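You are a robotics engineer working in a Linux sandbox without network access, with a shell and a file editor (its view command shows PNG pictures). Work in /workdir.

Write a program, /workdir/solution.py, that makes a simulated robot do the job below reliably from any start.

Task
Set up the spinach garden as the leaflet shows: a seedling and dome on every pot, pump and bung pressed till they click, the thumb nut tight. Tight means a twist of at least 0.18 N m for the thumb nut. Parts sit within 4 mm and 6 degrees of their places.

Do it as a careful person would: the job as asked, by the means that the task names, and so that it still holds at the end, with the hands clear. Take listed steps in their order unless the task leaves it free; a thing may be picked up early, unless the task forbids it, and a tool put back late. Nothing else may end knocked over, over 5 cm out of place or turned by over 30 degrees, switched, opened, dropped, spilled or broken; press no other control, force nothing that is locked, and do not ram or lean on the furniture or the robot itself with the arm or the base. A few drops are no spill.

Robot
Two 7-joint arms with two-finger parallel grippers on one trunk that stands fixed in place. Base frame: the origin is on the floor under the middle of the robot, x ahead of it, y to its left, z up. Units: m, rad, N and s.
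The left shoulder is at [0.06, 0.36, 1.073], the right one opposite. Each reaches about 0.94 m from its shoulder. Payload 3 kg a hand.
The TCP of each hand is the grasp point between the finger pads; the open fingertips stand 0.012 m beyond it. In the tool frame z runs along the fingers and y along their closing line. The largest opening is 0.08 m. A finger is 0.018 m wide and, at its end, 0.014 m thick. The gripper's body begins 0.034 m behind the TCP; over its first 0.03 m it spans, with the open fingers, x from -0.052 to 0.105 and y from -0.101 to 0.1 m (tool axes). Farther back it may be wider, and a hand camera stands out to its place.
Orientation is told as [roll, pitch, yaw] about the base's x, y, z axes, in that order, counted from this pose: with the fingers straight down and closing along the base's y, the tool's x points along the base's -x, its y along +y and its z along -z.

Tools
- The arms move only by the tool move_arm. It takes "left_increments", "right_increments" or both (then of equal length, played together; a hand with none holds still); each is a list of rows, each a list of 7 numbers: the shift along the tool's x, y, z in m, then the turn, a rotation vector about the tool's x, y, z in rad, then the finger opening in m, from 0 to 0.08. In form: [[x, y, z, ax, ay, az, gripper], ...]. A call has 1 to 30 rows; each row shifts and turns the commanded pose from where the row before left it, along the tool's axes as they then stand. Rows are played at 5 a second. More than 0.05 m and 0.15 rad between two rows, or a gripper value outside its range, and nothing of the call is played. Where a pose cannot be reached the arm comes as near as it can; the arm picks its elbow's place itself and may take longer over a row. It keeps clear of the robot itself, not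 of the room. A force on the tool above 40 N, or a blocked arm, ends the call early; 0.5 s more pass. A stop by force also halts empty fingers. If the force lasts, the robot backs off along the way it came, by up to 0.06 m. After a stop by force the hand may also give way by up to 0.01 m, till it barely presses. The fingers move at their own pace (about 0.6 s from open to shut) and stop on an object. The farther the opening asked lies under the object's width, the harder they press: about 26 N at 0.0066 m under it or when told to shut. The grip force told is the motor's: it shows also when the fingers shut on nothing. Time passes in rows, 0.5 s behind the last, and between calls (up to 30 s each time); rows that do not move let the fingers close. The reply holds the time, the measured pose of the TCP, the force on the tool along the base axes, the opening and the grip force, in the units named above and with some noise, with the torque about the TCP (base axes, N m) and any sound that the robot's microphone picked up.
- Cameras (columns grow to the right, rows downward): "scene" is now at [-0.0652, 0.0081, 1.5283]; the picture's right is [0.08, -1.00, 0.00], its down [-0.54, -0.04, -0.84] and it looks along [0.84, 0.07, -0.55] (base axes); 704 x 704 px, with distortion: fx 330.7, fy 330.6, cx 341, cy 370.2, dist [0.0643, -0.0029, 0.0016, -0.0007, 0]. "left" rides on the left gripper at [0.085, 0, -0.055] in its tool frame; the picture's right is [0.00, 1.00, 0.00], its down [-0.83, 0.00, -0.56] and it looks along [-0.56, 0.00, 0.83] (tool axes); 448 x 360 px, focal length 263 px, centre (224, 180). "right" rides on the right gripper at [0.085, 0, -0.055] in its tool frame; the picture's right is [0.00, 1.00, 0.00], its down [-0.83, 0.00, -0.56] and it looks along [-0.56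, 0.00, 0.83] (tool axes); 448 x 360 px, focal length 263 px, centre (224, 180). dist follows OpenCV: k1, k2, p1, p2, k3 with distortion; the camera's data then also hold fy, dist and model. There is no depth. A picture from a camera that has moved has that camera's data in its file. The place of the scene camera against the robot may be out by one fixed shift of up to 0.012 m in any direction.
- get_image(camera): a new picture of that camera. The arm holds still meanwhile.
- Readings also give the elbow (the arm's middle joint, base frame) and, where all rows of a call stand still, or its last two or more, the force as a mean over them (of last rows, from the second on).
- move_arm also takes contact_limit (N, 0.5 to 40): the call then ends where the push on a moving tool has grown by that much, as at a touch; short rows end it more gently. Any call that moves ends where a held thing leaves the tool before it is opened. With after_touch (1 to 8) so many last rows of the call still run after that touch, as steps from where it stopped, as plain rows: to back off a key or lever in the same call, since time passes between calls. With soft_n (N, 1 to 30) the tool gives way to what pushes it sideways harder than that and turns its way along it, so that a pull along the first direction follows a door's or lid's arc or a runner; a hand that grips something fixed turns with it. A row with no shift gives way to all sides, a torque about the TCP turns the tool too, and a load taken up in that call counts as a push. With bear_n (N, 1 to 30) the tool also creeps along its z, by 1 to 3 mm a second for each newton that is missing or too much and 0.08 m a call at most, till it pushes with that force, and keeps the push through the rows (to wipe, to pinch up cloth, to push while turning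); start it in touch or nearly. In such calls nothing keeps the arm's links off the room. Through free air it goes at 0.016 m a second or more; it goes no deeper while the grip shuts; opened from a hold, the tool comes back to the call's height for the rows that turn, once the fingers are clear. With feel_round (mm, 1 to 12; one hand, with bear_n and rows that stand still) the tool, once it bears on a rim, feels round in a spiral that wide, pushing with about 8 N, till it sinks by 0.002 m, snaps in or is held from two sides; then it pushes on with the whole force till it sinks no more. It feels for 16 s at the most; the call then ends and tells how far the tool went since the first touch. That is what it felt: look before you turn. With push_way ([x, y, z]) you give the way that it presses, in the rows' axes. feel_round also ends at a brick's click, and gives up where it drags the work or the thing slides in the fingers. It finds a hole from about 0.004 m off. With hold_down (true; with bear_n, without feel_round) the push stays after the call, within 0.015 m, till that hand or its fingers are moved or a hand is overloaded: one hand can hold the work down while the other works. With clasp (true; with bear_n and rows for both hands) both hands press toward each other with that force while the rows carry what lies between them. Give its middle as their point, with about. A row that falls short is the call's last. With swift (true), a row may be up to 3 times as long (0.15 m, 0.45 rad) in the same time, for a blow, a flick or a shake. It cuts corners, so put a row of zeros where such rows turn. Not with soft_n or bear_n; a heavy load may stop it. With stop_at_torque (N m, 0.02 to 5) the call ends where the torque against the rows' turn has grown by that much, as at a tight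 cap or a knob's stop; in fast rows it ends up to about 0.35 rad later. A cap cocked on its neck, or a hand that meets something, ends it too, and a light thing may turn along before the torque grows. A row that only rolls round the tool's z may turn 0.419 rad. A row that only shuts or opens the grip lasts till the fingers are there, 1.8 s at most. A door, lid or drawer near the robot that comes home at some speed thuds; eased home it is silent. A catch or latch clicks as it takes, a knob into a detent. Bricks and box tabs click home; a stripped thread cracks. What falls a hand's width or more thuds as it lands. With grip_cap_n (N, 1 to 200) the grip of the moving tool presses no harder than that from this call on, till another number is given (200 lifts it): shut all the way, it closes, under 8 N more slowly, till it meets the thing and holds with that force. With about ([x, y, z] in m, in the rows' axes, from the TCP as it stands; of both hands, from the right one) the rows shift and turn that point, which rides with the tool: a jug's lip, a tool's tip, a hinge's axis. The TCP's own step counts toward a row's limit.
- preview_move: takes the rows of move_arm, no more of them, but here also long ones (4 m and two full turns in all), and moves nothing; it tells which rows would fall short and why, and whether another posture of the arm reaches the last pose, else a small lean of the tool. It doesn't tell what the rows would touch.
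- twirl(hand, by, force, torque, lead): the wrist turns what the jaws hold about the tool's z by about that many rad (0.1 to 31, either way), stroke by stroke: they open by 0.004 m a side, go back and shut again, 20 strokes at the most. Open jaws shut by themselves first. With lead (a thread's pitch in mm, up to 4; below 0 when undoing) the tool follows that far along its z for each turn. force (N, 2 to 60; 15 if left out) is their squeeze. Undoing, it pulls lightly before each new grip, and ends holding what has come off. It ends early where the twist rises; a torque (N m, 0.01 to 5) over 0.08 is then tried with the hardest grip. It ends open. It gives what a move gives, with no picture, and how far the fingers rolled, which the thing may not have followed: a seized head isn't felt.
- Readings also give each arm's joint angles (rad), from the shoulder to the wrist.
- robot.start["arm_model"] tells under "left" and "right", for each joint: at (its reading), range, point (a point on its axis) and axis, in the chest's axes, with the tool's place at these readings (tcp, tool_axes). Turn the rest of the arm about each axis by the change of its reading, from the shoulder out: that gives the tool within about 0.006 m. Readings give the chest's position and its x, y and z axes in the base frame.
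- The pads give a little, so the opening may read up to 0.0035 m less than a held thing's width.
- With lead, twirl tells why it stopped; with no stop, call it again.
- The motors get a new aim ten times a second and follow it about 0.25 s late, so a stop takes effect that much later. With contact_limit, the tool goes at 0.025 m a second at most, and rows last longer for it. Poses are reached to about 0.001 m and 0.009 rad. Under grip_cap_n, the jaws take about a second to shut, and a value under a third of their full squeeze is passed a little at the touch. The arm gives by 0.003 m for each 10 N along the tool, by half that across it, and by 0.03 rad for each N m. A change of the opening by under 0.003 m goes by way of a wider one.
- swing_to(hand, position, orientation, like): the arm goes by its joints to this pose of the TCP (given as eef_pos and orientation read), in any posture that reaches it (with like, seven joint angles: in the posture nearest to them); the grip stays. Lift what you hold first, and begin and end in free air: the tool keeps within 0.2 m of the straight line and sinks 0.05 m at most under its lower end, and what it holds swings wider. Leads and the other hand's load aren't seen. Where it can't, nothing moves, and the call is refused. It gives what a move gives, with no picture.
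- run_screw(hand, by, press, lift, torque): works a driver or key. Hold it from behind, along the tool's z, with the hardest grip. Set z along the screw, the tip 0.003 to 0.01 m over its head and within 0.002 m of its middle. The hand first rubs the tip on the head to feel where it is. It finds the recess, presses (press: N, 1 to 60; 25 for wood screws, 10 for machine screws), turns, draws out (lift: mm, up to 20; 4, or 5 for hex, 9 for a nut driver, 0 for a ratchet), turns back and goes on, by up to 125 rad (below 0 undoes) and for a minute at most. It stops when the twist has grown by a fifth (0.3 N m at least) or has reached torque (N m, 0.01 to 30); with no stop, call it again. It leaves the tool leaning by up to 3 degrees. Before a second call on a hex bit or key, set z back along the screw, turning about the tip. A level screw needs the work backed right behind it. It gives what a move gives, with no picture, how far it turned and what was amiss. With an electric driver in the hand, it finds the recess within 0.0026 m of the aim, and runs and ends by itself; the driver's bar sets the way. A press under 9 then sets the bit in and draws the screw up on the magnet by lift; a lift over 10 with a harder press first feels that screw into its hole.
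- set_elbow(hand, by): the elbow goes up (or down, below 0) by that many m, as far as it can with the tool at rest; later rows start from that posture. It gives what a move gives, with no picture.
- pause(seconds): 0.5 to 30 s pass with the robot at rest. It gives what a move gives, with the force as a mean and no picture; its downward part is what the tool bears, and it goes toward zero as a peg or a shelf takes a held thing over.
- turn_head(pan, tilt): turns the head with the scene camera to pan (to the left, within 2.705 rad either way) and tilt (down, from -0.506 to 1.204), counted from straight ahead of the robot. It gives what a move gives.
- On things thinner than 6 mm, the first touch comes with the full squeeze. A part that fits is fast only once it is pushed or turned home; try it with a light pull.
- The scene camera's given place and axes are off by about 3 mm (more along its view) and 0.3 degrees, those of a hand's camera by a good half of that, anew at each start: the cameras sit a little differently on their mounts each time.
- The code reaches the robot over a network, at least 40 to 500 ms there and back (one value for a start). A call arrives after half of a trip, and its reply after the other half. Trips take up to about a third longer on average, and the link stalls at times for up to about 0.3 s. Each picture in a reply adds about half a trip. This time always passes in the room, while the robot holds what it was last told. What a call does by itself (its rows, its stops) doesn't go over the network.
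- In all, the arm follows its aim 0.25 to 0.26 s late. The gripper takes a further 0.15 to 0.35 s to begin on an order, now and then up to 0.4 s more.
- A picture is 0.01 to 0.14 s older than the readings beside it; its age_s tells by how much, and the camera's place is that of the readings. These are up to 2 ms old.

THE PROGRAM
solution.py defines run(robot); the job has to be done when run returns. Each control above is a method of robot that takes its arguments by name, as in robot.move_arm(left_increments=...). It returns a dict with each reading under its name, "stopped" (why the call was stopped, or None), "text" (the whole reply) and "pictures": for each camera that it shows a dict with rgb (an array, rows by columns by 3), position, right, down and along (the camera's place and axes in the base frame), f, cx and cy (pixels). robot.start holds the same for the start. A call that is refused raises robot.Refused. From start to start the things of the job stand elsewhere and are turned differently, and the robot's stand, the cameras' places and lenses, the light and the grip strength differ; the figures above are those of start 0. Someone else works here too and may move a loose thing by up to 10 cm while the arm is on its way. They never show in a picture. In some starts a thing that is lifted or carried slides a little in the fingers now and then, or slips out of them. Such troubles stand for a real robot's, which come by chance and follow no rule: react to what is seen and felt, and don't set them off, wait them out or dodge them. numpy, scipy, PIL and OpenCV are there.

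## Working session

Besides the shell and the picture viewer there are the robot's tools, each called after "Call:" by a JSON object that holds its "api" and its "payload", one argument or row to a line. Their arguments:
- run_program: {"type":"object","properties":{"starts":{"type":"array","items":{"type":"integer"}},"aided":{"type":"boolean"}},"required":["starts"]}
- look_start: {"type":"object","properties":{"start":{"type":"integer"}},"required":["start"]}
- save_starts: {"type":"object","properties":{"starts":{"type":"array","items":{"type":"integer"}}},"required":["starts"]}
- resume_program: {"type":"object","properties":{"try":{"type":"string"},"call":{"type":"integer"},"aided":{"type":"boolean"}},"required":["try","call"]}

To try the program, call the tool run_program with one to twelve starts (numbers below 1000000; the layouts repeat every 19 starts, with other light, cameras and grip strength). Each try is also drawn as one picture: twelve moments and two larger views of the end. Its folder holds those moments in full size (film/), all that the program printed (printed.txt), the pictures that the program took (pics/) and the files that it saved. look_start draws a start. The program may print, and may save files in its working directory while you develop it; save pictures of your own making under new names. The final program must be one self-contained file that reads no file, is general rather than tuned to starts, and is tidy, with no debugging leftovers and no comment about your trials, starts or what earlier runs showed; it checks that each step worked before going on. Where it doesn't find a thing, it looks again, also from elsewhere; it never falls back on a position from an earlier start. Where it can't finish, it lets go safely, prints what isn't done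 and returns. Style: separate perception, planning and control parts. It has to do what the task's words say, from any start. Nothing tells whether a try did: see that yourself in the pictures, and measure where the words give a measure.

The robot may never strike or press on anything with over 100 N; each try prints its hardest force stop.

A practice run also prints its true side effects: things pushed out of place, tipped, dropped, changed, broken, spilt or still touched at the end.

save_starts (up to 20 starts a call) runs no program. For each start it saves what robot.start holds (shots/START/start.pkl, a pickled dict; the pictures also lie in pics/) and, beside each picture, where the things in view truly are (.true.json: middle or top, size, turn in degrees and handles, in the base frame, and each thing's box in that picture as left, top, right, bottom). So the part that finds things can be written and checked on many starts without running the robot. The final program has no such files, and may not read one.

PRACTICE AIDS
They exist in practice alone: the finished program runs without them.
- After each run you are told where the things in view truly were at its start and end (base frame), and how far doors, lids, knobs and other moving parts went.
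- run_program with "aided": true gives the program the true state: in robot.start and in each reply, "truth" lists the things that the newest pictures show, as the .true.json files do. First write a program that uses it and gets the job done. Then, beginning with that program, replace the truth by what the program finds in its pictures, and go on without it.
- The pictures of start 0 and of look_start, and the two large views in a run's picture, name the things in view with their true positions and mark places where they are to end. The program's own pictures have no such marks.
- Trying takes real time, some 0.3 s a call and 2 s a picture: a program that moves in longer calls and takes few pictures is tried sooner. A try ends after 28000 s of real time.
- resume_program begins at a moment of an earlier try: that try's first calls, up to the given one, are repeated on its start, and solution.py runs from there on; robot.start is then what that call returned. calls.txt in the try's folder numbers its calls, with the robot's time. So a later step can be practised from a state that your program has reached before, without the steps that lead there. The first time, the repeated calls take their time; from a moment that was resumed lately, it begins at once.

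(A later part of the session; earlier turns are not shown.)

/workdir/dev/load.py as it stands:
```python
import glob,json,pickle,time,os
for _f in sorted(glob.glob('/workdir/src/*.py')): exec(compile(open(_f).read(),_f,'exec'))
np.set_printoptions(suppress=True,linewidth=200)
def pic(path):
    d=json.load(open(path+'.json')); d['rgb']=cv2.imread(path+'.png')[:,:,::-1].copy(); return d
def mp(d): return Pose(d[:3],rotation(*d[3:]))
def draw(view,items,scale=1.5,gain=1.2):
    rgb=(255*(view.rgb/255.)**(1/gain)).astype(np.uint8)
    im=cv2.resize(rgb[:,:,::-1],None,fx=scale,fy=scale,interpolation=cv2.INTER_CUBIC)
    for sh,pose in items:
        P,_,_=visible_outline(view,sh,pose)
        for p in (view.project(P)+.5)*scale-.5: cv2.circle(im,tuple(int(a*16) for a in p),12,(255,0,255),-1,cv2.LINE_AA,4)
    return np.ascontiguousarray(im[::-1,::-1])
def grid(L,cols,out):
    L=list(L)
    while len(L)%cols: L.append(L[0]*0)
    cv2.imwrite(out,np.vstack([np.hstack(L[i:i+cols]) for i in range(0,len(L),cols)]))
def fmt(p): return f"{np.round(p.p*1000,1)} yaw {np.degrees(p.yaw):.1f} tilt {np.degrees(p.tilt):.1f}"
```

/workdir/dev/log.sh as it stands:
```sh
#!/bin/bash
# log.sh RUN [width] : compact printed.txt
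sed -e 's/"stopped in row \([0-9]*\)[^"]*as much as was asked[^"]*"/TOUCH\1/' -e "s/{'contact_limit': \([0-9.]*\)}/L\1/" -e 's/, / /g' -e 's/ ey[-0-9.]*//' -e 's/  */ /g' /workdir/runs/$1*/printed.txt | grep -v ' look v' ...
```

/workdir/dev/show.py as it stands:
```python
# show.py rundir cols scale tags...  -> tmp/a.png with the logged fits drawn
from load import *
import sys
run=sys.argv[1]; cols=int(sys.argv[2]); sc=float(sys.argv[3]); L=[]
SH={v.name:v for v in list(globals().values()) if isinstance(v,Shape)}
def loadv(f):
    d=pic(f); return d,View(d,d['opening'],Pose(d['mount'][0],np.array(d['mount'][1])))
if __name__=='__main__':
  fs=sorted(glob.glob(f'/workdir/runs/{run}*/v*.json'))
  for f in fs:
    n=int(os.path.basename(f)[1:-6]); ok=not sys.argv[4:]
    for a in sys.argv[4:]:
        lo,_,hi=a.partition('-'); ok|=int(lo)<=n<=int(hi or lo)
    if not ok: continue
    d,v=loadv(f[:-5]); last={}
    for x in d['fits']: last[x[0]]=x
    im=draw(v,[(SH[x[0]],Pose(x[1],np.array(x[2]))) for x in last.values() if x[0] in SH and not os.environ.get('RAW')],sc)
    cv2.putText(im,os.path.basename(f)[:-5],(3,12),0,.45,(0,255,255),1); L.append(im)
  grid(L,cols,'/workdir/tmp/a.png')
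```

View /workdir/runs/027_start100/film.png

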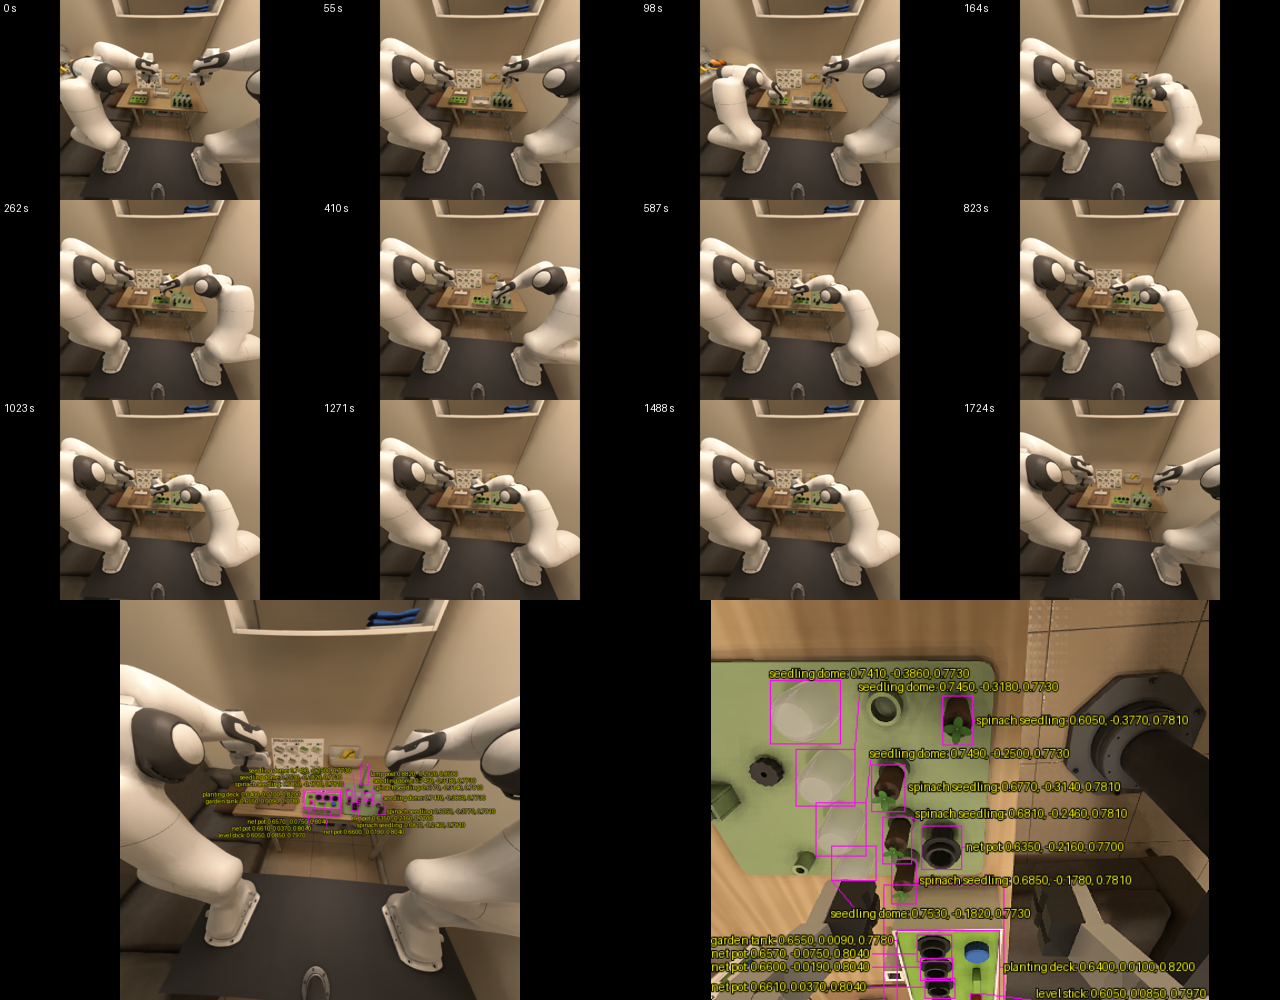

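```bash
cd /workdir && dev/log.sh 027_start100 150 | awk '/== pot 4/,/== seedling 1/' | grep -v "^ *#.* r [0-9]* L3\|^ *rest\|^gap\|^ #.* r 1 p" | awk '!/^missed/ || n++<3' | cut -c1-130 | head -120
```

```text
== pot 4 (after call 128)
 #129 t274.2 r 10 p[616.8 -174.3 825.0] o[0.004 -0.004 1.518] F[0.67 0.07 -0.6] M[-0.02 -0.01 -0.01] w48.4/0.0 
 fit pot: [ 616.1 -174.1 748. ] y-3.2 t0.0 d[-1.1 0.4 -0. ] m0.19 v1.00
 search pot 0.007 nothing
 #131 t279.7 r 19 p[499.7 -174.8 1002.8] o[0.004 0.003 0.0] F[0.02 0.28 0.1] M[0.0 -0.01 -0.02] w80.1/0.0 
 search r180 0.3s pot: [ 635.2 -216.1 748. ] y-3.2 t0.0 d[ 18. -41.6 -12. ] m0.89 v1.00
 fallen1 pot: [ 635.2 -216.1 748. ] y-3.2 t0.0 d[ 0. 0. -0.] m0.89 v1.00
 fallen1 pot: [600.5 -16. 833.7] y-3.2 t0.0 d[0. 0. 0.] m0.51 v1.00
 fallen1 pot: [631.3 5.3 812.5] y-3.2 t4.9 d[ 0. -1.6 -1.5] m0.61 v0.87
 fallen1 pot: [656.9 -21.7 786. ] y-3.2 t2.6 d[ 25.2 17.7 -28. ] m0.93 v0.68
 #133 t286.0 r 18 p[659.8 -20.3 864.8] o[0.039 0.031 1.515] F[0.43 0.07 -0.45] M[-0.03 0.02 0.01] w47.9/0.1 
 fit pot: [657.4 -22.1 786. ] y-3.5 t2.6 d[ 0.5 -0.4 -0. ] m0.40 v0.80
 search r7 0.1s pot: [660.7 -23.3 786. ] y-3.1 t2.6 d[ 3.7 -1.5 -0. ] m0.52 v0.84
 fallen2 pot: [656.9 -21.7 786. ] y-2.7 t2.6 d[-0. 0. -0.] m0.66 v0.81
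 #137 t292.1 r 1 {'grip_cap_n': 200} p[658.8 -20.1 835.6] o[0.037 0.029 1.524] F[0.76 -0.09 0.02] M[0.01 -0.01 -0.02] w33.2/40.2 
 fit pot: [656.6 -19.3 786.1] y-2.7 t3.3 d[-0.4 2.5 0.2] m0.61 v0.59
 #139 t294.6 r 5 p[658.8 -20.2 875.4] o[0.038 0.03 1.524] F[0.3 0.8 -0.9] M[0.0 0.0 0.01] w33.2/40.3 
 #140 t296.8 r 6 p[663.4 -74.1 890.0] o[-0.002 -0.004 1.565] F[0.27 -0.3 -0.03] M[-0.01 -0.04 -0.03] w33.2/40.0 
 fit tank with its deck: [641.2 8.7 740. ] y-1.5 t0.0 d[-2.4 -0.6 -0. ] m0.89 v0.45
 search r7 0.3s tank with its deck: [641.2 8.7 740. ] y-1.5 t0.0 d[-2.4 -0.6 -0. ] m0.89 v0.45
missed [ 0.3 -0. ] [0. 0.]
 #148 t310.8 r 15 L5 p[656.9 -75.7 836.4] o[0.0 -0.002 1.54] F[0.1 0.2 0.1] M[0.01 0.02 0.04] w33.2/39.9 [TOUCH4]
pressed pot 4 5.0
missed [-2.2 -0. ] [-2. 0.]
 #149 t312.1 r 2 p[656.5 -75.8 875.0] o[0.0 -0.002 1.54] F[1.1 0.8 -0.6] M[0.0 -0.02 0.01] w33.2/40.2 
missed [-0.4 2. ] [0. 2.7]
 #157 t325.9 r 16 L5 p[659.1 -77.7 836.4] o[0.0 -0.002 1.54] F[-0.5 -0.4 0.0] M[-0.01 0.0 -0.01] w33.2/40.0 [TOUCH5]
pressed pot 4 5.0
 #158 t327.3 r 2 p[659.6 -77.4 875.6] o[0.0 -0.002 1.54] F[0.5 0.8 -0.6] M[-0.04 -0.01 0.01] w33.2/40.1 
 #170 t346.7 r 24 L5 p[656.5 -78.4 836.4] o[-0.004 0.002 1.545] F[4.4 1.2 0.1] M[0.04 -0.06 0.02] w33.2/40.2 [TOUCH13]
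pressed pot 4 5.0
 #171 t348.0 r 2 p[654.8 -78.4 875.4] o[0.0 0.004 1.545] F[1.1 0.5 -0.1] M[-0.02 0.02 -0.01] w33.2/39.7 
 #187 t371.8 r 30 L5 p[655.0 -77.2 841.4] o[-0.004 0.003 1.541] F[3.7 -0.3 -0.7] M[-0.02 -0.09 -0.01] w33.2/39.3 [TOUCH15]
pressed pot 4 10.0
 #188 t373.1 r 2 p[652.7 -77.0 874.8] o[0.0 0.004 1.543] F[-0.3 -0.3 -0.2] M[-0.03 0.01 0.01] w33.2/39.7 
TROUBLE pot 4 it does not go in
 #202 t389.5 r 2 p[652.4 -74.0 895.4] o[0.0 0.004 1.543] F[-0.2 0.0 -0.6] M[0.01 0.0 0.0] w33.2/39.9 
 #203 t392.1 r 8 p[617.6 -173.3 821.8] o[0.0 -0.002 1.513] F[0.18 0.06 -0.61] M[-0.02 0.02 0.01] w33.2/39.5 
 #204 t396.0 r 26 L2 p[616.6 -174.3 801.8] o[0.0 -0.002 1.513] F[1.2 0.5 -1.2] M[0.01 -0.01 -0.01] w33.2/39.9 [TOUCH15]
 #205 t397.6 r 1 {'grip_cap_n': 200} p[616.6 -174.3 801.8] o[0.0 -0.002 1.513] F[-0.15 0.08 -0.1] M[0.02 0.0 -0.04] w48.3/0.1 
 #206 t398.9 r 2 p[617.4 -173.9 838.8] o[0.0 -0.002 1.513] F[0.1 0.8 0.3] M[-0.01 0.02 0.0] w48.3/0.1 
 #207 t400.9 r 5 p[617.3 -173.8 824.5] o[0.0 -0.002 1.513] F[0.1 0.14 -0.25] M[0.0 0.01 -0.01] w48.3/0.1 
 fit pot: [ 618.7 -172.1 748. ] y-3.2 t0.0 d[1.5 2.4 0. ] m0.71 v1.00
 search r7 0.1s pot: [ 618.7 -172.1 748. ] y-3.2 t0.0 d[1.5 2.4 0. ] m0.71 v1.00
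 #212 t407.0 r 1 {'grip_cap_n': 200} p[618.8 -172.3 798.2] o[0.0 -0.002 1.513] F[-0.1 0.0 0.07] M[0.04 0.02 0.0] w33.4/40.3 
 fit pot: [ 619. -172. 746.8] y-3.2 t1.1 d[ 0.4 0.1 -0.9] m0.72 v0.67
 #214 t409.6 r 5 p[618.3 -172.4 838.0] o[0.0 -0.002 1.513] F[0.2 -0.9 -0.6] M[-0.01 -0.02 0.0] w33.4/40.5 
 #215 t412.2 r 8 p[659.3 -76.8 889.2] o[-0.001 -0.004 1.543] F[0.52 0.58 0.0] M[-0.02 0.02 -0.01] w33.4/40.3 
 fit tank with its deck: [640. 8.4 740. ] y-2.2 t0.0 d[-1.2 -0.2 -0. ] m0.86 v0.45
 search r7 0.4s tank with its deck: [640. 8.4 740. ] y-2.2 t0.0 d[-1.2 -0.2 -0. ] m0.86 v0.45
 #219 t422.1 r 1 {'grip_cap_n': 200} p[657.0 -76.3 832.2] o[-0.001 -0.003 1.534] F[-0.07 -0.08 -0.08] M[0.04 -0.02 -0.03] w48.2/0.
 #220 t423.4 r 2 p[656.5 -76.0 869.7] o[-0.001 -0.003 1.534] F[0.7 -0.4 0.3] M[-0.02 0.02 0.0] w48.2/0.1 
 fit pot: [657.1 -76.2 781.8] y-2.2 t0.0 d[0.2 0.1 0. ] m0.87 v0.86
seen pot 4 [0.2 0.1 0. ] 0.0 0.87 0.86
== review (after call 221)
 #222 t428.6 r 18 p[590.8 10.1 960.4] o[0.005 -0.302 0.002] F[-0.03 0.15 0.0] M[0.02 0.0 0.01] w80.1/0.0 
 fit tank with its deck: [640.2 8.9 740. ] y-2.1 t0.0 d[ 0.2 0.5 -0. ] m0.96 v0.59
 search r7 0.4s tank with its deck: [640.2 8.9 740. ] y-2.1 t0.0 d[ 0.2 0.5 -0. ] m0.96 v0.59
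 fit level stick: [604.3 84.4 763.5] y-2.2 t0.0 d[-0.6 -0.4 0. ] m0.98 v0.52
seen level stick [-0.6 -0.4 0. ] 0.0 0.98 0.52
 fit bung: [599.1 -65.2 806.2] y-2.2 t0.0 d[-0.1 -0.1 0. ] m0.95 v1.00
seen bung [-0.1 -0.1 0. ] 0.0 0.95 1.0
 fit pot: [661.7 92.1 781.8] y-2.2 t0.0 d[-1.5 0.4 -0. ] m0.91 v0.80
seen pot 1 [-1.5 0.4 -0. ] 0.0 0.91 0.8
 fit pot: [661.1 36.7 781.8] y-2.2 t0.0 d[ 0.1 1. -0. ] m0.93 v0.81
seen pot 2 [ 0.1 1. -0. ] 0.0 0.93 0.81
 fit pot: [662.6 -21.3 781.8] y-2.2 t0.0 d[ 3.6 -1. -0. ] m0.12 v0.81
seen pot 3 [ 3.6 -1. -0. ] 0.0 0.12 0.81
 fit pot: [657.2 -76.1 781.8] y-2.2 t0.0 d[ 0.4 0.2 -0. ] m0.93 v0.80
seen pot 4 [ 0.4 0.2 -0. ] 0.0 0.93 0.8
 #224 t434.0 r 16 p[655.5 -112.1 999.9] o[0.007 -0.002 1.569] F[-0.03 -0.02 0.28] M[-0.05 0.0 0.0] w80.1/0.0 
 fit tank with its deck: [640.3 8.2 740. ] y-2.1 t0.0 d[ 0.2 -0.2 -0. ] m0.97 v0.61
 search r7 0.4s tank with its deck: [640.3 8.2 740. ] y-2.1 t0.0 d[ 0.2 -0.2 -0. ] m0.97 v0.61
 fit pot: [661.2 -14.8 781.8] y-2.2 t0.0 d[ 2.2 5.5 -0. ] m0.21 v0.84
seen pot 3 [ 2.2 5.5 -0. ] 0.0 0.21 0.84
 #226 t439.5 r 17 p[592.7 90.4 939.7] o[0.0 -0.197 -0.002] F[0.25 0.11 -0.22] M[0.02 0.02 -0.02] w80.1/0.0 
 fit tank with its deck: [640.1 8.8 740. ] y-2.2 t0.0 d[ 0.1 0.4 -0. ] m0.97 v0.46
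 search r7 0.4s tank with its deck: [640.1 8.8 740. ] y-2.2 t0.0 d[ 0.1 0.4 -0. ] m0.97 v0.46
 fit pot: [663.6 -22.5 781.8] y-2.2 t0.0 d[ 4.7 -2.2 -0. ] m0.16 v0.79
seen pot 3 [ 4.7 -2.2 -0. ] 0.0 0.16 0.79
TROUBLE review pot 3
 #228 t445.1 r 18 p[670.2 -261.7 1030.6] o[0.002 -0.002 1.57] F[0.3 -0.29 0.25] M[0.01 0.0 -0.03] w80.1/0.0 
== pot 3again (after call 228)
 #229 t449.5 r 15 p[660.1 -19.6 858.6] o[0.004 -0.002 1.538] F[-0.03 -0.01 -0.51] M[-0.01 -0.01 -0.01] w48.2/0.1 
 fit pot: [658.4 -18.9 781.8] y-2.2 t0.0 d[-0.6 1.4 -0. ] m0.11 v0.84
 search pot 0.007 nothing
 #231 t454.9 r 18 p[541.5 -20.5 1002.2] o[0.002 -0.002 -0.002] F[0.02 0.18 -0.04] M[-0.02 -0.01 -0.03] w80.2/0.1 
 search r180 0.3s pot: [635.1 74.5 814. ] y-3.2 t0.0 d[-23.8 94.8 54. ] m0.45 v1.00
 search r180 6.5s pot: [664.6 -94.7 840.3] y145.7 t74.5 d[ 5.6 -74.4 80.3] m0.56 v1.00
 fallen1 pot: [658.4 90.3 784.1] y-3.2 t1.8 d[ 23.3 15.8 -29.9] m0.94 v0.78
 fallen1 pot: [656.6 35.5 785.3] y-3.2 t1.8 d[ 23.9 8.2 -31.6] m0.92 v0.80
 fallen1 pot: [665.2 -94. 840.3] y147.0 t74.5 d[0.6 0.7 0. ] m0.60 v1.00
 fallen1 pot: [666.5 -92.3 840.3] y149.3 t74.5 d[-1.2 -2.3 0. ] m0.56 v1.00
 fallen1 pot: [672.1 99.7 835.8] y-146.0 t74.5 d[ 0.1 -0. 0. ] m0.53 v1.00
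 fallen1 pot: [678.2 94.4 835.2] y-156.9 t74.5 d[ 0.6 -1.2 0. ] m0.53 v1.00
 #233 t467.8 r 18 p[658.7 91.3 861.1] o[0.03 0.023 1.509] F[0.43 0.17 -0.39] M[-0.01 -0.02 0.04] w48.2/0.1 
 fit pot: [660.3 89.5 784.1] y-3.8 t1.8 d[ 1.9 -0.8 -0. ] m0.65 v0.80
 search r7 0.1s pot: [660.6 89.3 784.1] y-2.6 t1.8 d[ 2.2 -0.9 -0. ] m0.72 v0.80
 fallen2 pot: [661.3 92. 781.7] y-3.3 t0.4 d[ 2.9 1.7 -2.3] m0.86 v0.77
 #237 t473.5 r 1 {'grip_cap_n': 200} p[660.8 91.7 831.2] o[0.003 0.0 1.51] F[0.27 -0.08 0.19] M[0.0 0.0 0.0] w33.4/39.4 
 fit pot: [660.7 90.9 781.2] y-3.2 t1.6 d[ 0.1 -0.9 -0.3] m0.85 v0.42
 #239 t476.1 r 5 p[661.2 91.6 870.7] o[0.003 0.0 1.51] F[-0.4 -1.0 -0.2] M[0.02 0.01 0.0] w33.4/40.2 
 #240 t478.4 r 7 p[659.0 -20.6 889.3] o[0.0 0.0 1.529] F[-0.17 0.01 -0.41] M[0.02 -0.03 -0.01] w33.4/39.5 
 fit tank with its deck: [639.6 8.8 740. ] y-1.8 t0.0 d[-0.4 0.4 0. ] m0.91 v0.42
 search r7 0.3s tank with its deck: [639.6 8.8 740. ] y-1.8 t0.0 d[-0.4 0.4 0. ] m0.91 v0.42
 #244 t488.0 r 1 {'grip_cap_n': 200} p[658.5 -20.3 831.2] o[0.0 0.0 1.538] F[-0.57 0.1 0.13] M[-0.03 -0.01 0.02] w48.3/0.1 
 #245 t489.3 r 2 p[659.7 -20.6 868.5] o[0.0 0.0 1.538] F[0.3 -0.2 0.2] M[-0.01 0.03 -0.03] w48.3/0.1 
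 fit pot: [658.6 -20.2 781.8] y-1.8 t0.0 d[-0.1 -0.4 0. ] m0.78 v0.86
seen pot 3 [-0.1 -0.4 0. ] 0.0 0.78 0.86
== seedling 1 (after call 246)
```

```bash
cd /workdir && dev/log.sh 027_start100 150 | awk '/^ #411 /,/^ #440 /' | grep -v "^ *rest\|^gap" | cut -c1-150 | head -40; echo; dev/log.sh 027_start103 150 | awk '/== post/,/== thumb/' | grep -v "^ *rest\| r [12] p\| l [12] p"| cut -c1-140; dev/log.sh 027_start102 150 | awk '/== thumb/,0' | grep -v "^ *rest\| r [12] p"| cut -c1-140 | head -22
```

```text
 #411 t862.5 r 2 p[661.5 91.6 913.7] o[-0.004 0.0 1.538] F[0.6 0.3 0.3] M[0.0 0.0 -0.03] w22.7/9.6 
 #412 t867.2 r 18 p[604.5 -377.8 827.9] o[0.004 0.002 1.51] F[-0.04 0.16 -0.49] M[0.0 0.03 0.04] w22.7/9.8 
 #413 t871.8 r 26 L2 p[604.2 -378.2 803.6] o[0.004 0.002 1.51] F[0.3 0.3 0.1] M[-0.04 0.02 0.03] w22.7/10.2 [TOUCH19]
 #414 t873.3 r 1 {'grip_cap_n': 200} p[604.2 -378.2 803.6] o[0.004 0.002 1.51] F[0.14 -0.12 -0.08] M[0.01 0.0 0.0] w37.7/0.1 
 #415 t874.8 r 3 p[604.8 -378.3 860.0] o[0.004 0.002 1.51] F[0.0 -0.6 0.1] M[-0.03 0.0 -0.07] w37.7/0.0 
 #416 t876.9 r 5 p[605.0 -378.1 850.4] o[0.004 0.002 1.51] F[0.21 -0.02 -0.16] M[-0.02 0.01 0.02] w37.7/0.0 
 fit seedling: [ 604. -378.4 748. ] y-3.2 t0.0 d[-1.6 -0.2 0. ] m0.79 v1.00
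 search r7 0.1s seedling: [ 604. -378.4 748. ] y-3.2 t0.0 d[-1.6 -0.2 0. ] m0.80 v1.00
 #418 t878.6 r 1 p[603.1 -377.9 837.9] o[0.004 0.002 1.51] F[0.5 -0.2 -0.4] M[-0.01 0.02 -0.01] w37.7/0.1 
 #419 t881.3 r 9 L3.0 p[603.0 -378.2 803.2] o[0.004 0.002 1.51] F[-0.1 -0.1 -0.4] M[-0.01 0.0 0.0] w37.7/0.0 
 #420 t883.6 r 1 {'grip_cap_n': 12} p[603.0 -378.2 803.5] o[0.004 0.002 1.51] F[0.27 -0.04 -0.01] M[0.01 -0.01 -0.03] w23.1/9.8 
 fit seedling: [ 603.5 -378.7 748.8] y-3.1 t1.3 d[ 0.4 -0.2 1.1] m0.82 v0.64
 #422 t886.2 r 5 p[601.8 -378.3 843.9] o[0.004 0.002 1.512] F[0.0 -0.3 0.1] M[0.01 -0.02 -0.01] w23.1/9.8 
 #423 t889.1 r 17 p[630.5 -149.3 901.9] o[0.002 0.003 1.524] F[-0.7 2.7 -0.2] M[-0.11 0.01 0.02] w6.5/0.0 ['heard: thud' 'stopped in row 10 (right han
TROUBLE seedling 1 it slipped out of the fingers
 #424 t890.7 r 1 p[630.8 -150.6 933.1] o[0.002 0.004 1.515] F[-0.4 -0.2 0.0] M[-0.02 0.0 0.04] w38.1/0.1 
 #425 t894.1 r 12 p[602.2 -380.0 851.2] o[0.0 0.0 1.51] F[0.24 -0.33 -0.31] M[0.0 -0.03 0.02] w38.1/0.0 
 fit seedling: [ 603.3 -379.3 748. ] y-3.2 t0.0 d[-0.7 -0.9 0. ] m0.06 v1.00
 search seedling 0.007 nothing
 #427 t899.4 r 18 p[499.3 -265.1 1002.9] o[-0.004 -0.002 -0.002] F[-0.06 -0.18 0.1] M[0.02 -0.04 0.01] w80.1/0.0 
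 search r180 0.3s seedling: [ 610.2 -313. 747.3] y-3.2 t0.0 d[ -7.1 -49.2 -12.7] m0.92 v1.00
 fallen1 seedling: [ 610.2 -313. 747.3] y-3.2 t0.0 d[-0. 0. 0.] m0.92 v1.00
 fallen1 seedling: [ 604.6 -311.5 754.7] y-3.3 t10.7 d[-14.7 4.3 7.4] m0.84 v1.00
 fallen1 seedling: [ 629.8 -217.5 747.3] y-3.2 t0.0 d[ 0. -0. 0.] m0.62 v1.00
 fallen1 seedling: [ 610.2 -313.1 746.3] y-3.2 t1.1 d[ 8.2 -2.2 -1. ] m0.92 v1.00
 #429 t907.7 r 18 p[610.6 -314.6 849.9] o[0.019 0.004 1.508] F[0.26 0.16 -0.41] M[-0.03 0.02 -0.01] w38.1/0.1 
 fit seedling: [ 609.8 -313.5 746.3] y-3.3 t1.1 d[-0.4 -0.4 0. ] m0.64 v0.97
 search r7 0.1s seedling: [ 609.8 -313.3 746.3] y-3.3 t1.1 d[-0.4 -0.2 0. ] m0.65 v0.97
 fallen2 seedling: [ 609.9 -313.1 746.3] y-3.2 t1.1 d[-0.3 0. 0. ] m0.78 v0.98
 #431 t909.5 r 1 p[610.5 -314.7 837.8] o[0.021 0.004 1.508] F[0.8 -0.6 0.2] M[0.0 0.0 -0.01] w38.1/0.2 
 #432 t912.3 r 9 L3.0 p[610.9 -314.4 802.5] o[0.019 0.004 1.508] F[-0.3 0.0 -0.1] M[0.03 0.0 -0.02] w38.1/0.1 
 #433 t914.6 r 1 {'grip_cap_n': 12} p[610.9 -314.9 802.6] o[0.021 -0.003 1.513] F[-0.12 0.08 0.03] M[-0.02 -0.02 -0.02] w22.8/9.1 
 fit seedling: [ 610.3 -312.3 749.1] y-3.6 t3.3 d[0.9 0.7 2.8] m0.78 v0.62
 #435 t917.1 r 5 p[610.8 -314.6 842.9] o[0.021 -0.003 1.513] F[-0.2 0.6 0.2] M[0.0 -0.01 0.0] w22.8/9.5 
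 #436 t921.3 r 16 p[662.5 89.4 903.7] o[0.004 -0.002 1.532] F[0.27 0.41 0.05] M[-0.01 -0.01 0.0] w22.8/9.3 
 fit tank with its deck: [639.8 8.4 740. ] y-1.9 t0.0 d[-0.1 -0.3 -0. ] m0.94 v0.27
 search r7 0.4s tank with its deck: [639.8 8.4 740. ] y-1.9 t0.0 d[-0.1 -0.3 -0. ] m0.94 v0.27
 fit pot: [662.2 90.7 781.8] y-1.9 t0.0 d[-0.3 -1. -0. ] m0.27 v0.79
 #438 t923.4 r 1 p[661.9 89.7 896.0] o[0.002 -0.003 1.532] F[-1.1 -0.3 -0.1] M[0.01 -0.01 -0.01] w22.8/9.2 
 #439 t930.4 r 30 L3.0 p[662.4 89.3 838.3] o[0.002 -0.002 1.532] F[-0.1 0.0 0.2] M[0.0 0.0 0.04] w22.8/9.5 

== post (after call 247)
 #248 t412.1 r 17 p[877.0 -266.7 986.0] o[-0.007 -0.304 -0.016] F[0.04 -0.03 -0.2] M[-0.03 0.01 0.01] w31.4/0.1 
 fit post: [ 878.3 -265.4 748. ] y-0.7 t0.0 d[1.7 0.7 0. ] m0.90 v0.85
 #251 t416.2 r 13 L3.0 p[878.3 -266.7 923.0] o[0.0 -0.304 -0.012] F[-0.4 -0.2 0.4] M[0.01 0.04 0.0] w31.4/0.0 
 #252 t417.6 r 1 {'grip_cap_n': 200} p[878.4 -266.8 922.7] o[0.0 -0.304 -0.012] F[-0.13 -0.16 -0.03] M[-0.01 0.04 0.05] w17.8/33.0 
 fit post: [ 877.4 -265.4 748.7] y-0.9 t0.4 d[-1.3 1.7 0.7] m0.94 v0.54
 #254 t419.3 r 5 p[879.0 -267.1 962.4] o[0.0 -0.304 -0.012] F[-0.6 -0.8 -2.3] M[0.02 0.01 -0.03] w17.8/32.7 
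 #255 t422.8 r 14 p[726.4 27.1 1035.9] o[0.0 -0.304 0.007] F[-0.06 0.37 -0.89] M[-0.01 0.01 0.0] w17.8/33.4 
 fit tank with its deck: [638.3 27.8 740. ] y0.5 t0.0 d[-1.4 0.2 0. ] m0.96 v0.20
 search tank with its deck 0.007 nothing
 #258 t426.8 r 30 L3.0 p[724.3 29.8 990.6] o[-0.002 -0.304 0.009] F[0.1 0.2 1.0] M[0.0 0.01 0.01] w17.8/32.9 [TOUCH11]
gap post 49.9
missed [-1.1 1. ] [0. 0.]
 #262 t431.1 r 30 L3.0 p[725.2 27.9 990.8] o[0.0 -0.304 0.007] F[0.1 0.5 0.0] M[0.05 0.02 0.0] w17.8/32.3 [TOUCH11]
gap post 50.1
missed [-0.2 -0.6] [ 0. -0.3]
 #266 t435.7 r 30 L3.0 p[725.5 29.6 990.6] o[0.0 -0.307 0.007] F[-0.1 0.2 0.8] M[-0.05 0.03 0.0] w17.8/32.9 [TOUCH12]
gap post 49.9
missed [0.6 1.1] [0.6 0.6]
 #270 t444.1 r 30 L3.0 p[726.0 28.2 940.7] o[0.0 -0.302 0.007] F[0.0 -0.6 0.3] M[0.0 0.03 0.01] w17.8/32.7 [TOUCH30]
gap post 0.0
 #271 t445.3 r 1 {'grip_cap_n': 200} p[726.0 28.2 940.7] o[0.0 -0.302 0.007] F[-0.33 -0.22 -0.06] M[0.0 0.01 -0.01] w31.6/0.0 
 #272 t446.7 r 4 p[725.4 28.8 1016.6] o[0.0 -0.302 0.007] F[-0.7 0.4 0.3] M[0.01 -0.03 -0.03] w31.6/0.1 
 fit post: [724.8 28.9 766. ] y0.9 t0.0 d[-0.5 0.4 -0. ] m0.85 v0.82
seen post [-0.5 0.4 -0. ] 0.0 0.85 0.82
 #274 t450.6 r 16 p[667.6 -242.7 1029.9] o[-0.002 -0.004 1.574] F[0.08 -0.22 0.01] M[-0.02 -0.03 -0.01] w79.6/0.1 
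== lamp (after call 274)
 #275 t454.3 l 15 p[879.5 323.1 827.7] o[0.002 -0.253 0.044] F[-0.03 -0.34 -0.14] M[-0.01 0.0 0.01] w79.7/0.0 
 fit lamp: [836.4 320.2 748. ] y2.5 t0.0 d[0.8 0.4 0. ] m0.95 v0.63
 #278 t457.2 l 6 L3.0 p[882.0 323.2 767.4] o[0.002 -0.251 0.044] F[-0.3 0.3 0.1] M[0.01 0.0 0.0] w45.8/0.1 
 #279 t458.9 l 1 {'grip_cap_n': 200} p[882.0 323.3 767.2] o[0.002 -0.251 0.044] F[0.16 0.12 0.17] M[0.08 -0.01 -0.02] w32.0/32.9 
 fit lamp: [836.9 320.7 748.3] y2.9 t0.6 d[ 0.2 -0.5 0.1] m0.72 v0.38
 #281 t460.6 l 5 p[881.2 323.2 806.5] o[0.002 -0.253 0.044] F[0.1 -0.7 -0.4] M[-0.02 -0.03 0.0] w32.0/32.6 
 #282 t464.8 l 18 p[702.5 28.7 1009.1] o[0.0 -0.253 0.007] F[-0.07 -0.18 -0.89] M[0.01 0.0 0.0] w32.0/32.9 
 fit tank with its deck: [639.6 26.3 740. ] y0.5 t0.0 d[ 1.3 -1.4 -0. ] m0.85 v0.54
 search r7 0.1s tank with its deck: [639.6 26.3 740. ] y0.5 t0.0 d[ 1.3 -1.4 -0. ] m0.85 v0.54
 #286 t468.9 l 24 L3.0 p[701.3 28.8 977.5] o[0.0 -0.26 0.007] F[-0.3 0.2 0.7] M[-0.01 -0.11 0.05] w32.0/33.2 [TOUCH11]
gap lamp 16.9
missed [-1.5 0.6] [0. 0.]
 #290 t473.6 l 24 L3.0 p[704.2 27.1 977.9] o[0.0 -0.253 0.007] F[0.2 0.1 0.1] M[-0.02 -0.08 0.03] w32.0/32.6 [TOUCH12]
gap lamp 17.3
missed [ 1.3 -1.1] [0.4 0. ]
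 #294 t477.5 l 24 L3.0 p[702.5 29.0 977.7] o[0.0 -0.255 0.007] F[0.0 -0.5 0.2] M[0.02 -0.08 -0.01] w32.0/33.0 [TOUCH9]
gap lamp 17.1
missed [-0.4 0.8] [0. 0.4]
 #298 t481.8 l 23 L3.0 p[701.7 27.8 977.5] o[0.0 -0.255 0.007] F[-0.1 0.1 1.7] M[0.0 -0.08 -0.01] w32.0/33.4 [TOUCH10]
gap lamp 16.9
missed [-1.2 -0.4] [-0.4 -1.2]
 #302 t488.4 l 23 L3.0 p[705.1 29.2 960.4] o[0.0 -0.253 0.007] F[0.4 0.4 0.6] M[0.02 -0.06 -0.02] w32.0/32.7 [TOUCH22]
gap lamp -0.2
 #303 t489.6 l 1 {'grip_cap_n': 200} p[705.0 29.2 960.3] o[0.0 -0.253 0.007] F[0.03 -0.05 -0.14] M[0.04 0.0 0.02] w45.6/0.0 
 #304 t490.8 l 3 p[704.3 28.9 1003.7] o[0.0 -0.255 0.007] F[0.8 1.1 0.8] M[-0.02 0.01 -0.03] w45.6/0.1 
 fit lamp: [658. 28.4 935.2] y0.5 t5.2 d[ 2.2 0.5 -4.5] m0.94 v0.57
seen lamp [ 0.7 0.5 -6.2] 5.2 0.94 0.57
 #306 t494.7 l 13 p[631.9 374.4 988.4] o[0.001 -0.002 0.003] F[-0.1 0.01 -0.4] M[0.01 -0.02 -0.03] w79.9/0.1 
== thumb nut (after call 306)
== thumb nut (after call 274)
 #275 t484.5 r 21 p[819.3 -335.0 822.9] o[0.004 -0.002 0.018] F[0.15 -0.24 -0.53] M[0.03 -0.04 -0.04] w43.0/0.1 
 fit thumb nut: [ 820.4 -337. 748. ] y0.7 t0.0 d[0.4 0.5 0. ] m0.76 v1.00
 search r7 0.1s thumb nut: [ 820.4 -337. 748. ] y0.7 t0.0 d[0.4 0.5 0. ] m0.76 v1.00
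 #277 t486.0 r 3 p[822.3 -335.8 783.7] o[0.004 -0.002 0.018] F[0.9 -1.3 0.1] M[-0.04 -0.01 0.05] w43.0/0.0 
 #278 t487.6 r 5 L3.0 p[820.7 -335.5 764.7] o[0.004 0.0 0.018] F[-0.8 0.6 0.0] M[-0.02 -0.02 -0.01] w43.0/0.0 
 #279 t489.4 r 1 {'grip_cap_n': 200} p[820.7 -335.6 764.8] o[0.004 0.0 0.018] F[0.11 0.16 -0.09] M[0.0 0.03 -0.01] w29.4/40.0 
 fit thumb nut: [ 820.4 -335.3 748.2] y0.7 t0.0 d[ 0.2 -0.1 0.7] m0.62 v0.62
 #281 t491.2 r 5 p[820.3 -335.6 804.5] o[0.004 0.0 0.018] F[0.3 -0.6 -1.2] M[-0.02 0.0 0.02] w29.4/39.9 
 #282 t495.6 r 18 p[733.2 0.8 1022.3] o[0.003 -0.001 0.024] F[-0.03 0.61 -0.02] M[0.02 0.03 0.01] w29.1/40.4 
 fit lamp: [664.8 1. 935.3] y1.0 t4.8 d[ 0. 0.7 -4.4] m0.80 v0.67
 #285 t499.8 r 22 L3.0 p[734.1 2.4 986.8] o[0.003 -0.001 0.024] F[0.4 0.8 1.1] M[0.0 0.01 0.02] w29.1/40.1 [TOUCH12]
gap thumb nut 10.6
missed [1.2 0.2] [0. 0.]
 #289 t504.2 r 22 L3.0 p[733.4 4.1 986.8] o[0.003 -0.001 0.024] F[-0.5 -1.0 0.8] M[-0.01 0.05 0.01] w29.1/39.7 [TOUCH10]
gap thumb nut 10.6
missed [0.5 1.9] [-0.3 0. ]
 #293 t509.6 r 22 L3.0 p[731.6 2.2 981.6] o[0.001 -0.001 0.024] F[0.0 -0.8 1.0] M[-0.06 0.0 0.02] w29.1/40.2 [TOUCH15]
gap thumb nut 5.4
 #294 t512.4 r 11 {'stop_at_torque': 0.1} p[733.0 2.3 981.3] o[0.003 0.002 -1.29] F[1.59 0.57 -2.26] M[0.15 -0.31 0.06] w29.1/40.2 
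 #295 t513.6 r 1 {'grip_cap_n': 200} p[731.8 1.5 981.6] o[0.003 0.002 -1.298] F[0.31 0.2 -0.67] M[0.03 0.0 -0.01] w42.9/0.1 
 #296 t516.5 r 11 p[732.5 2.2 981.5] o[0.0 0.002 2.196] F[0.13 0.11 0.0] M[0.03 0.0 -0.01] w42.9/0.1 
```

```bash
cd /workdir/dev && ls ../runs/027_start100/v1[0-3]*.png | xargs -n1 basename | tr '\n' ' '; RAW=1 python3 show.py 027_start100 3 0.8 100-132
```

```text
v100r.png v102r.png v106r.png v109r.png v114r.png v116r.png v120r.png v123r.png v128r.png v130r.png v132r.png v134r.png v138r.png 
```

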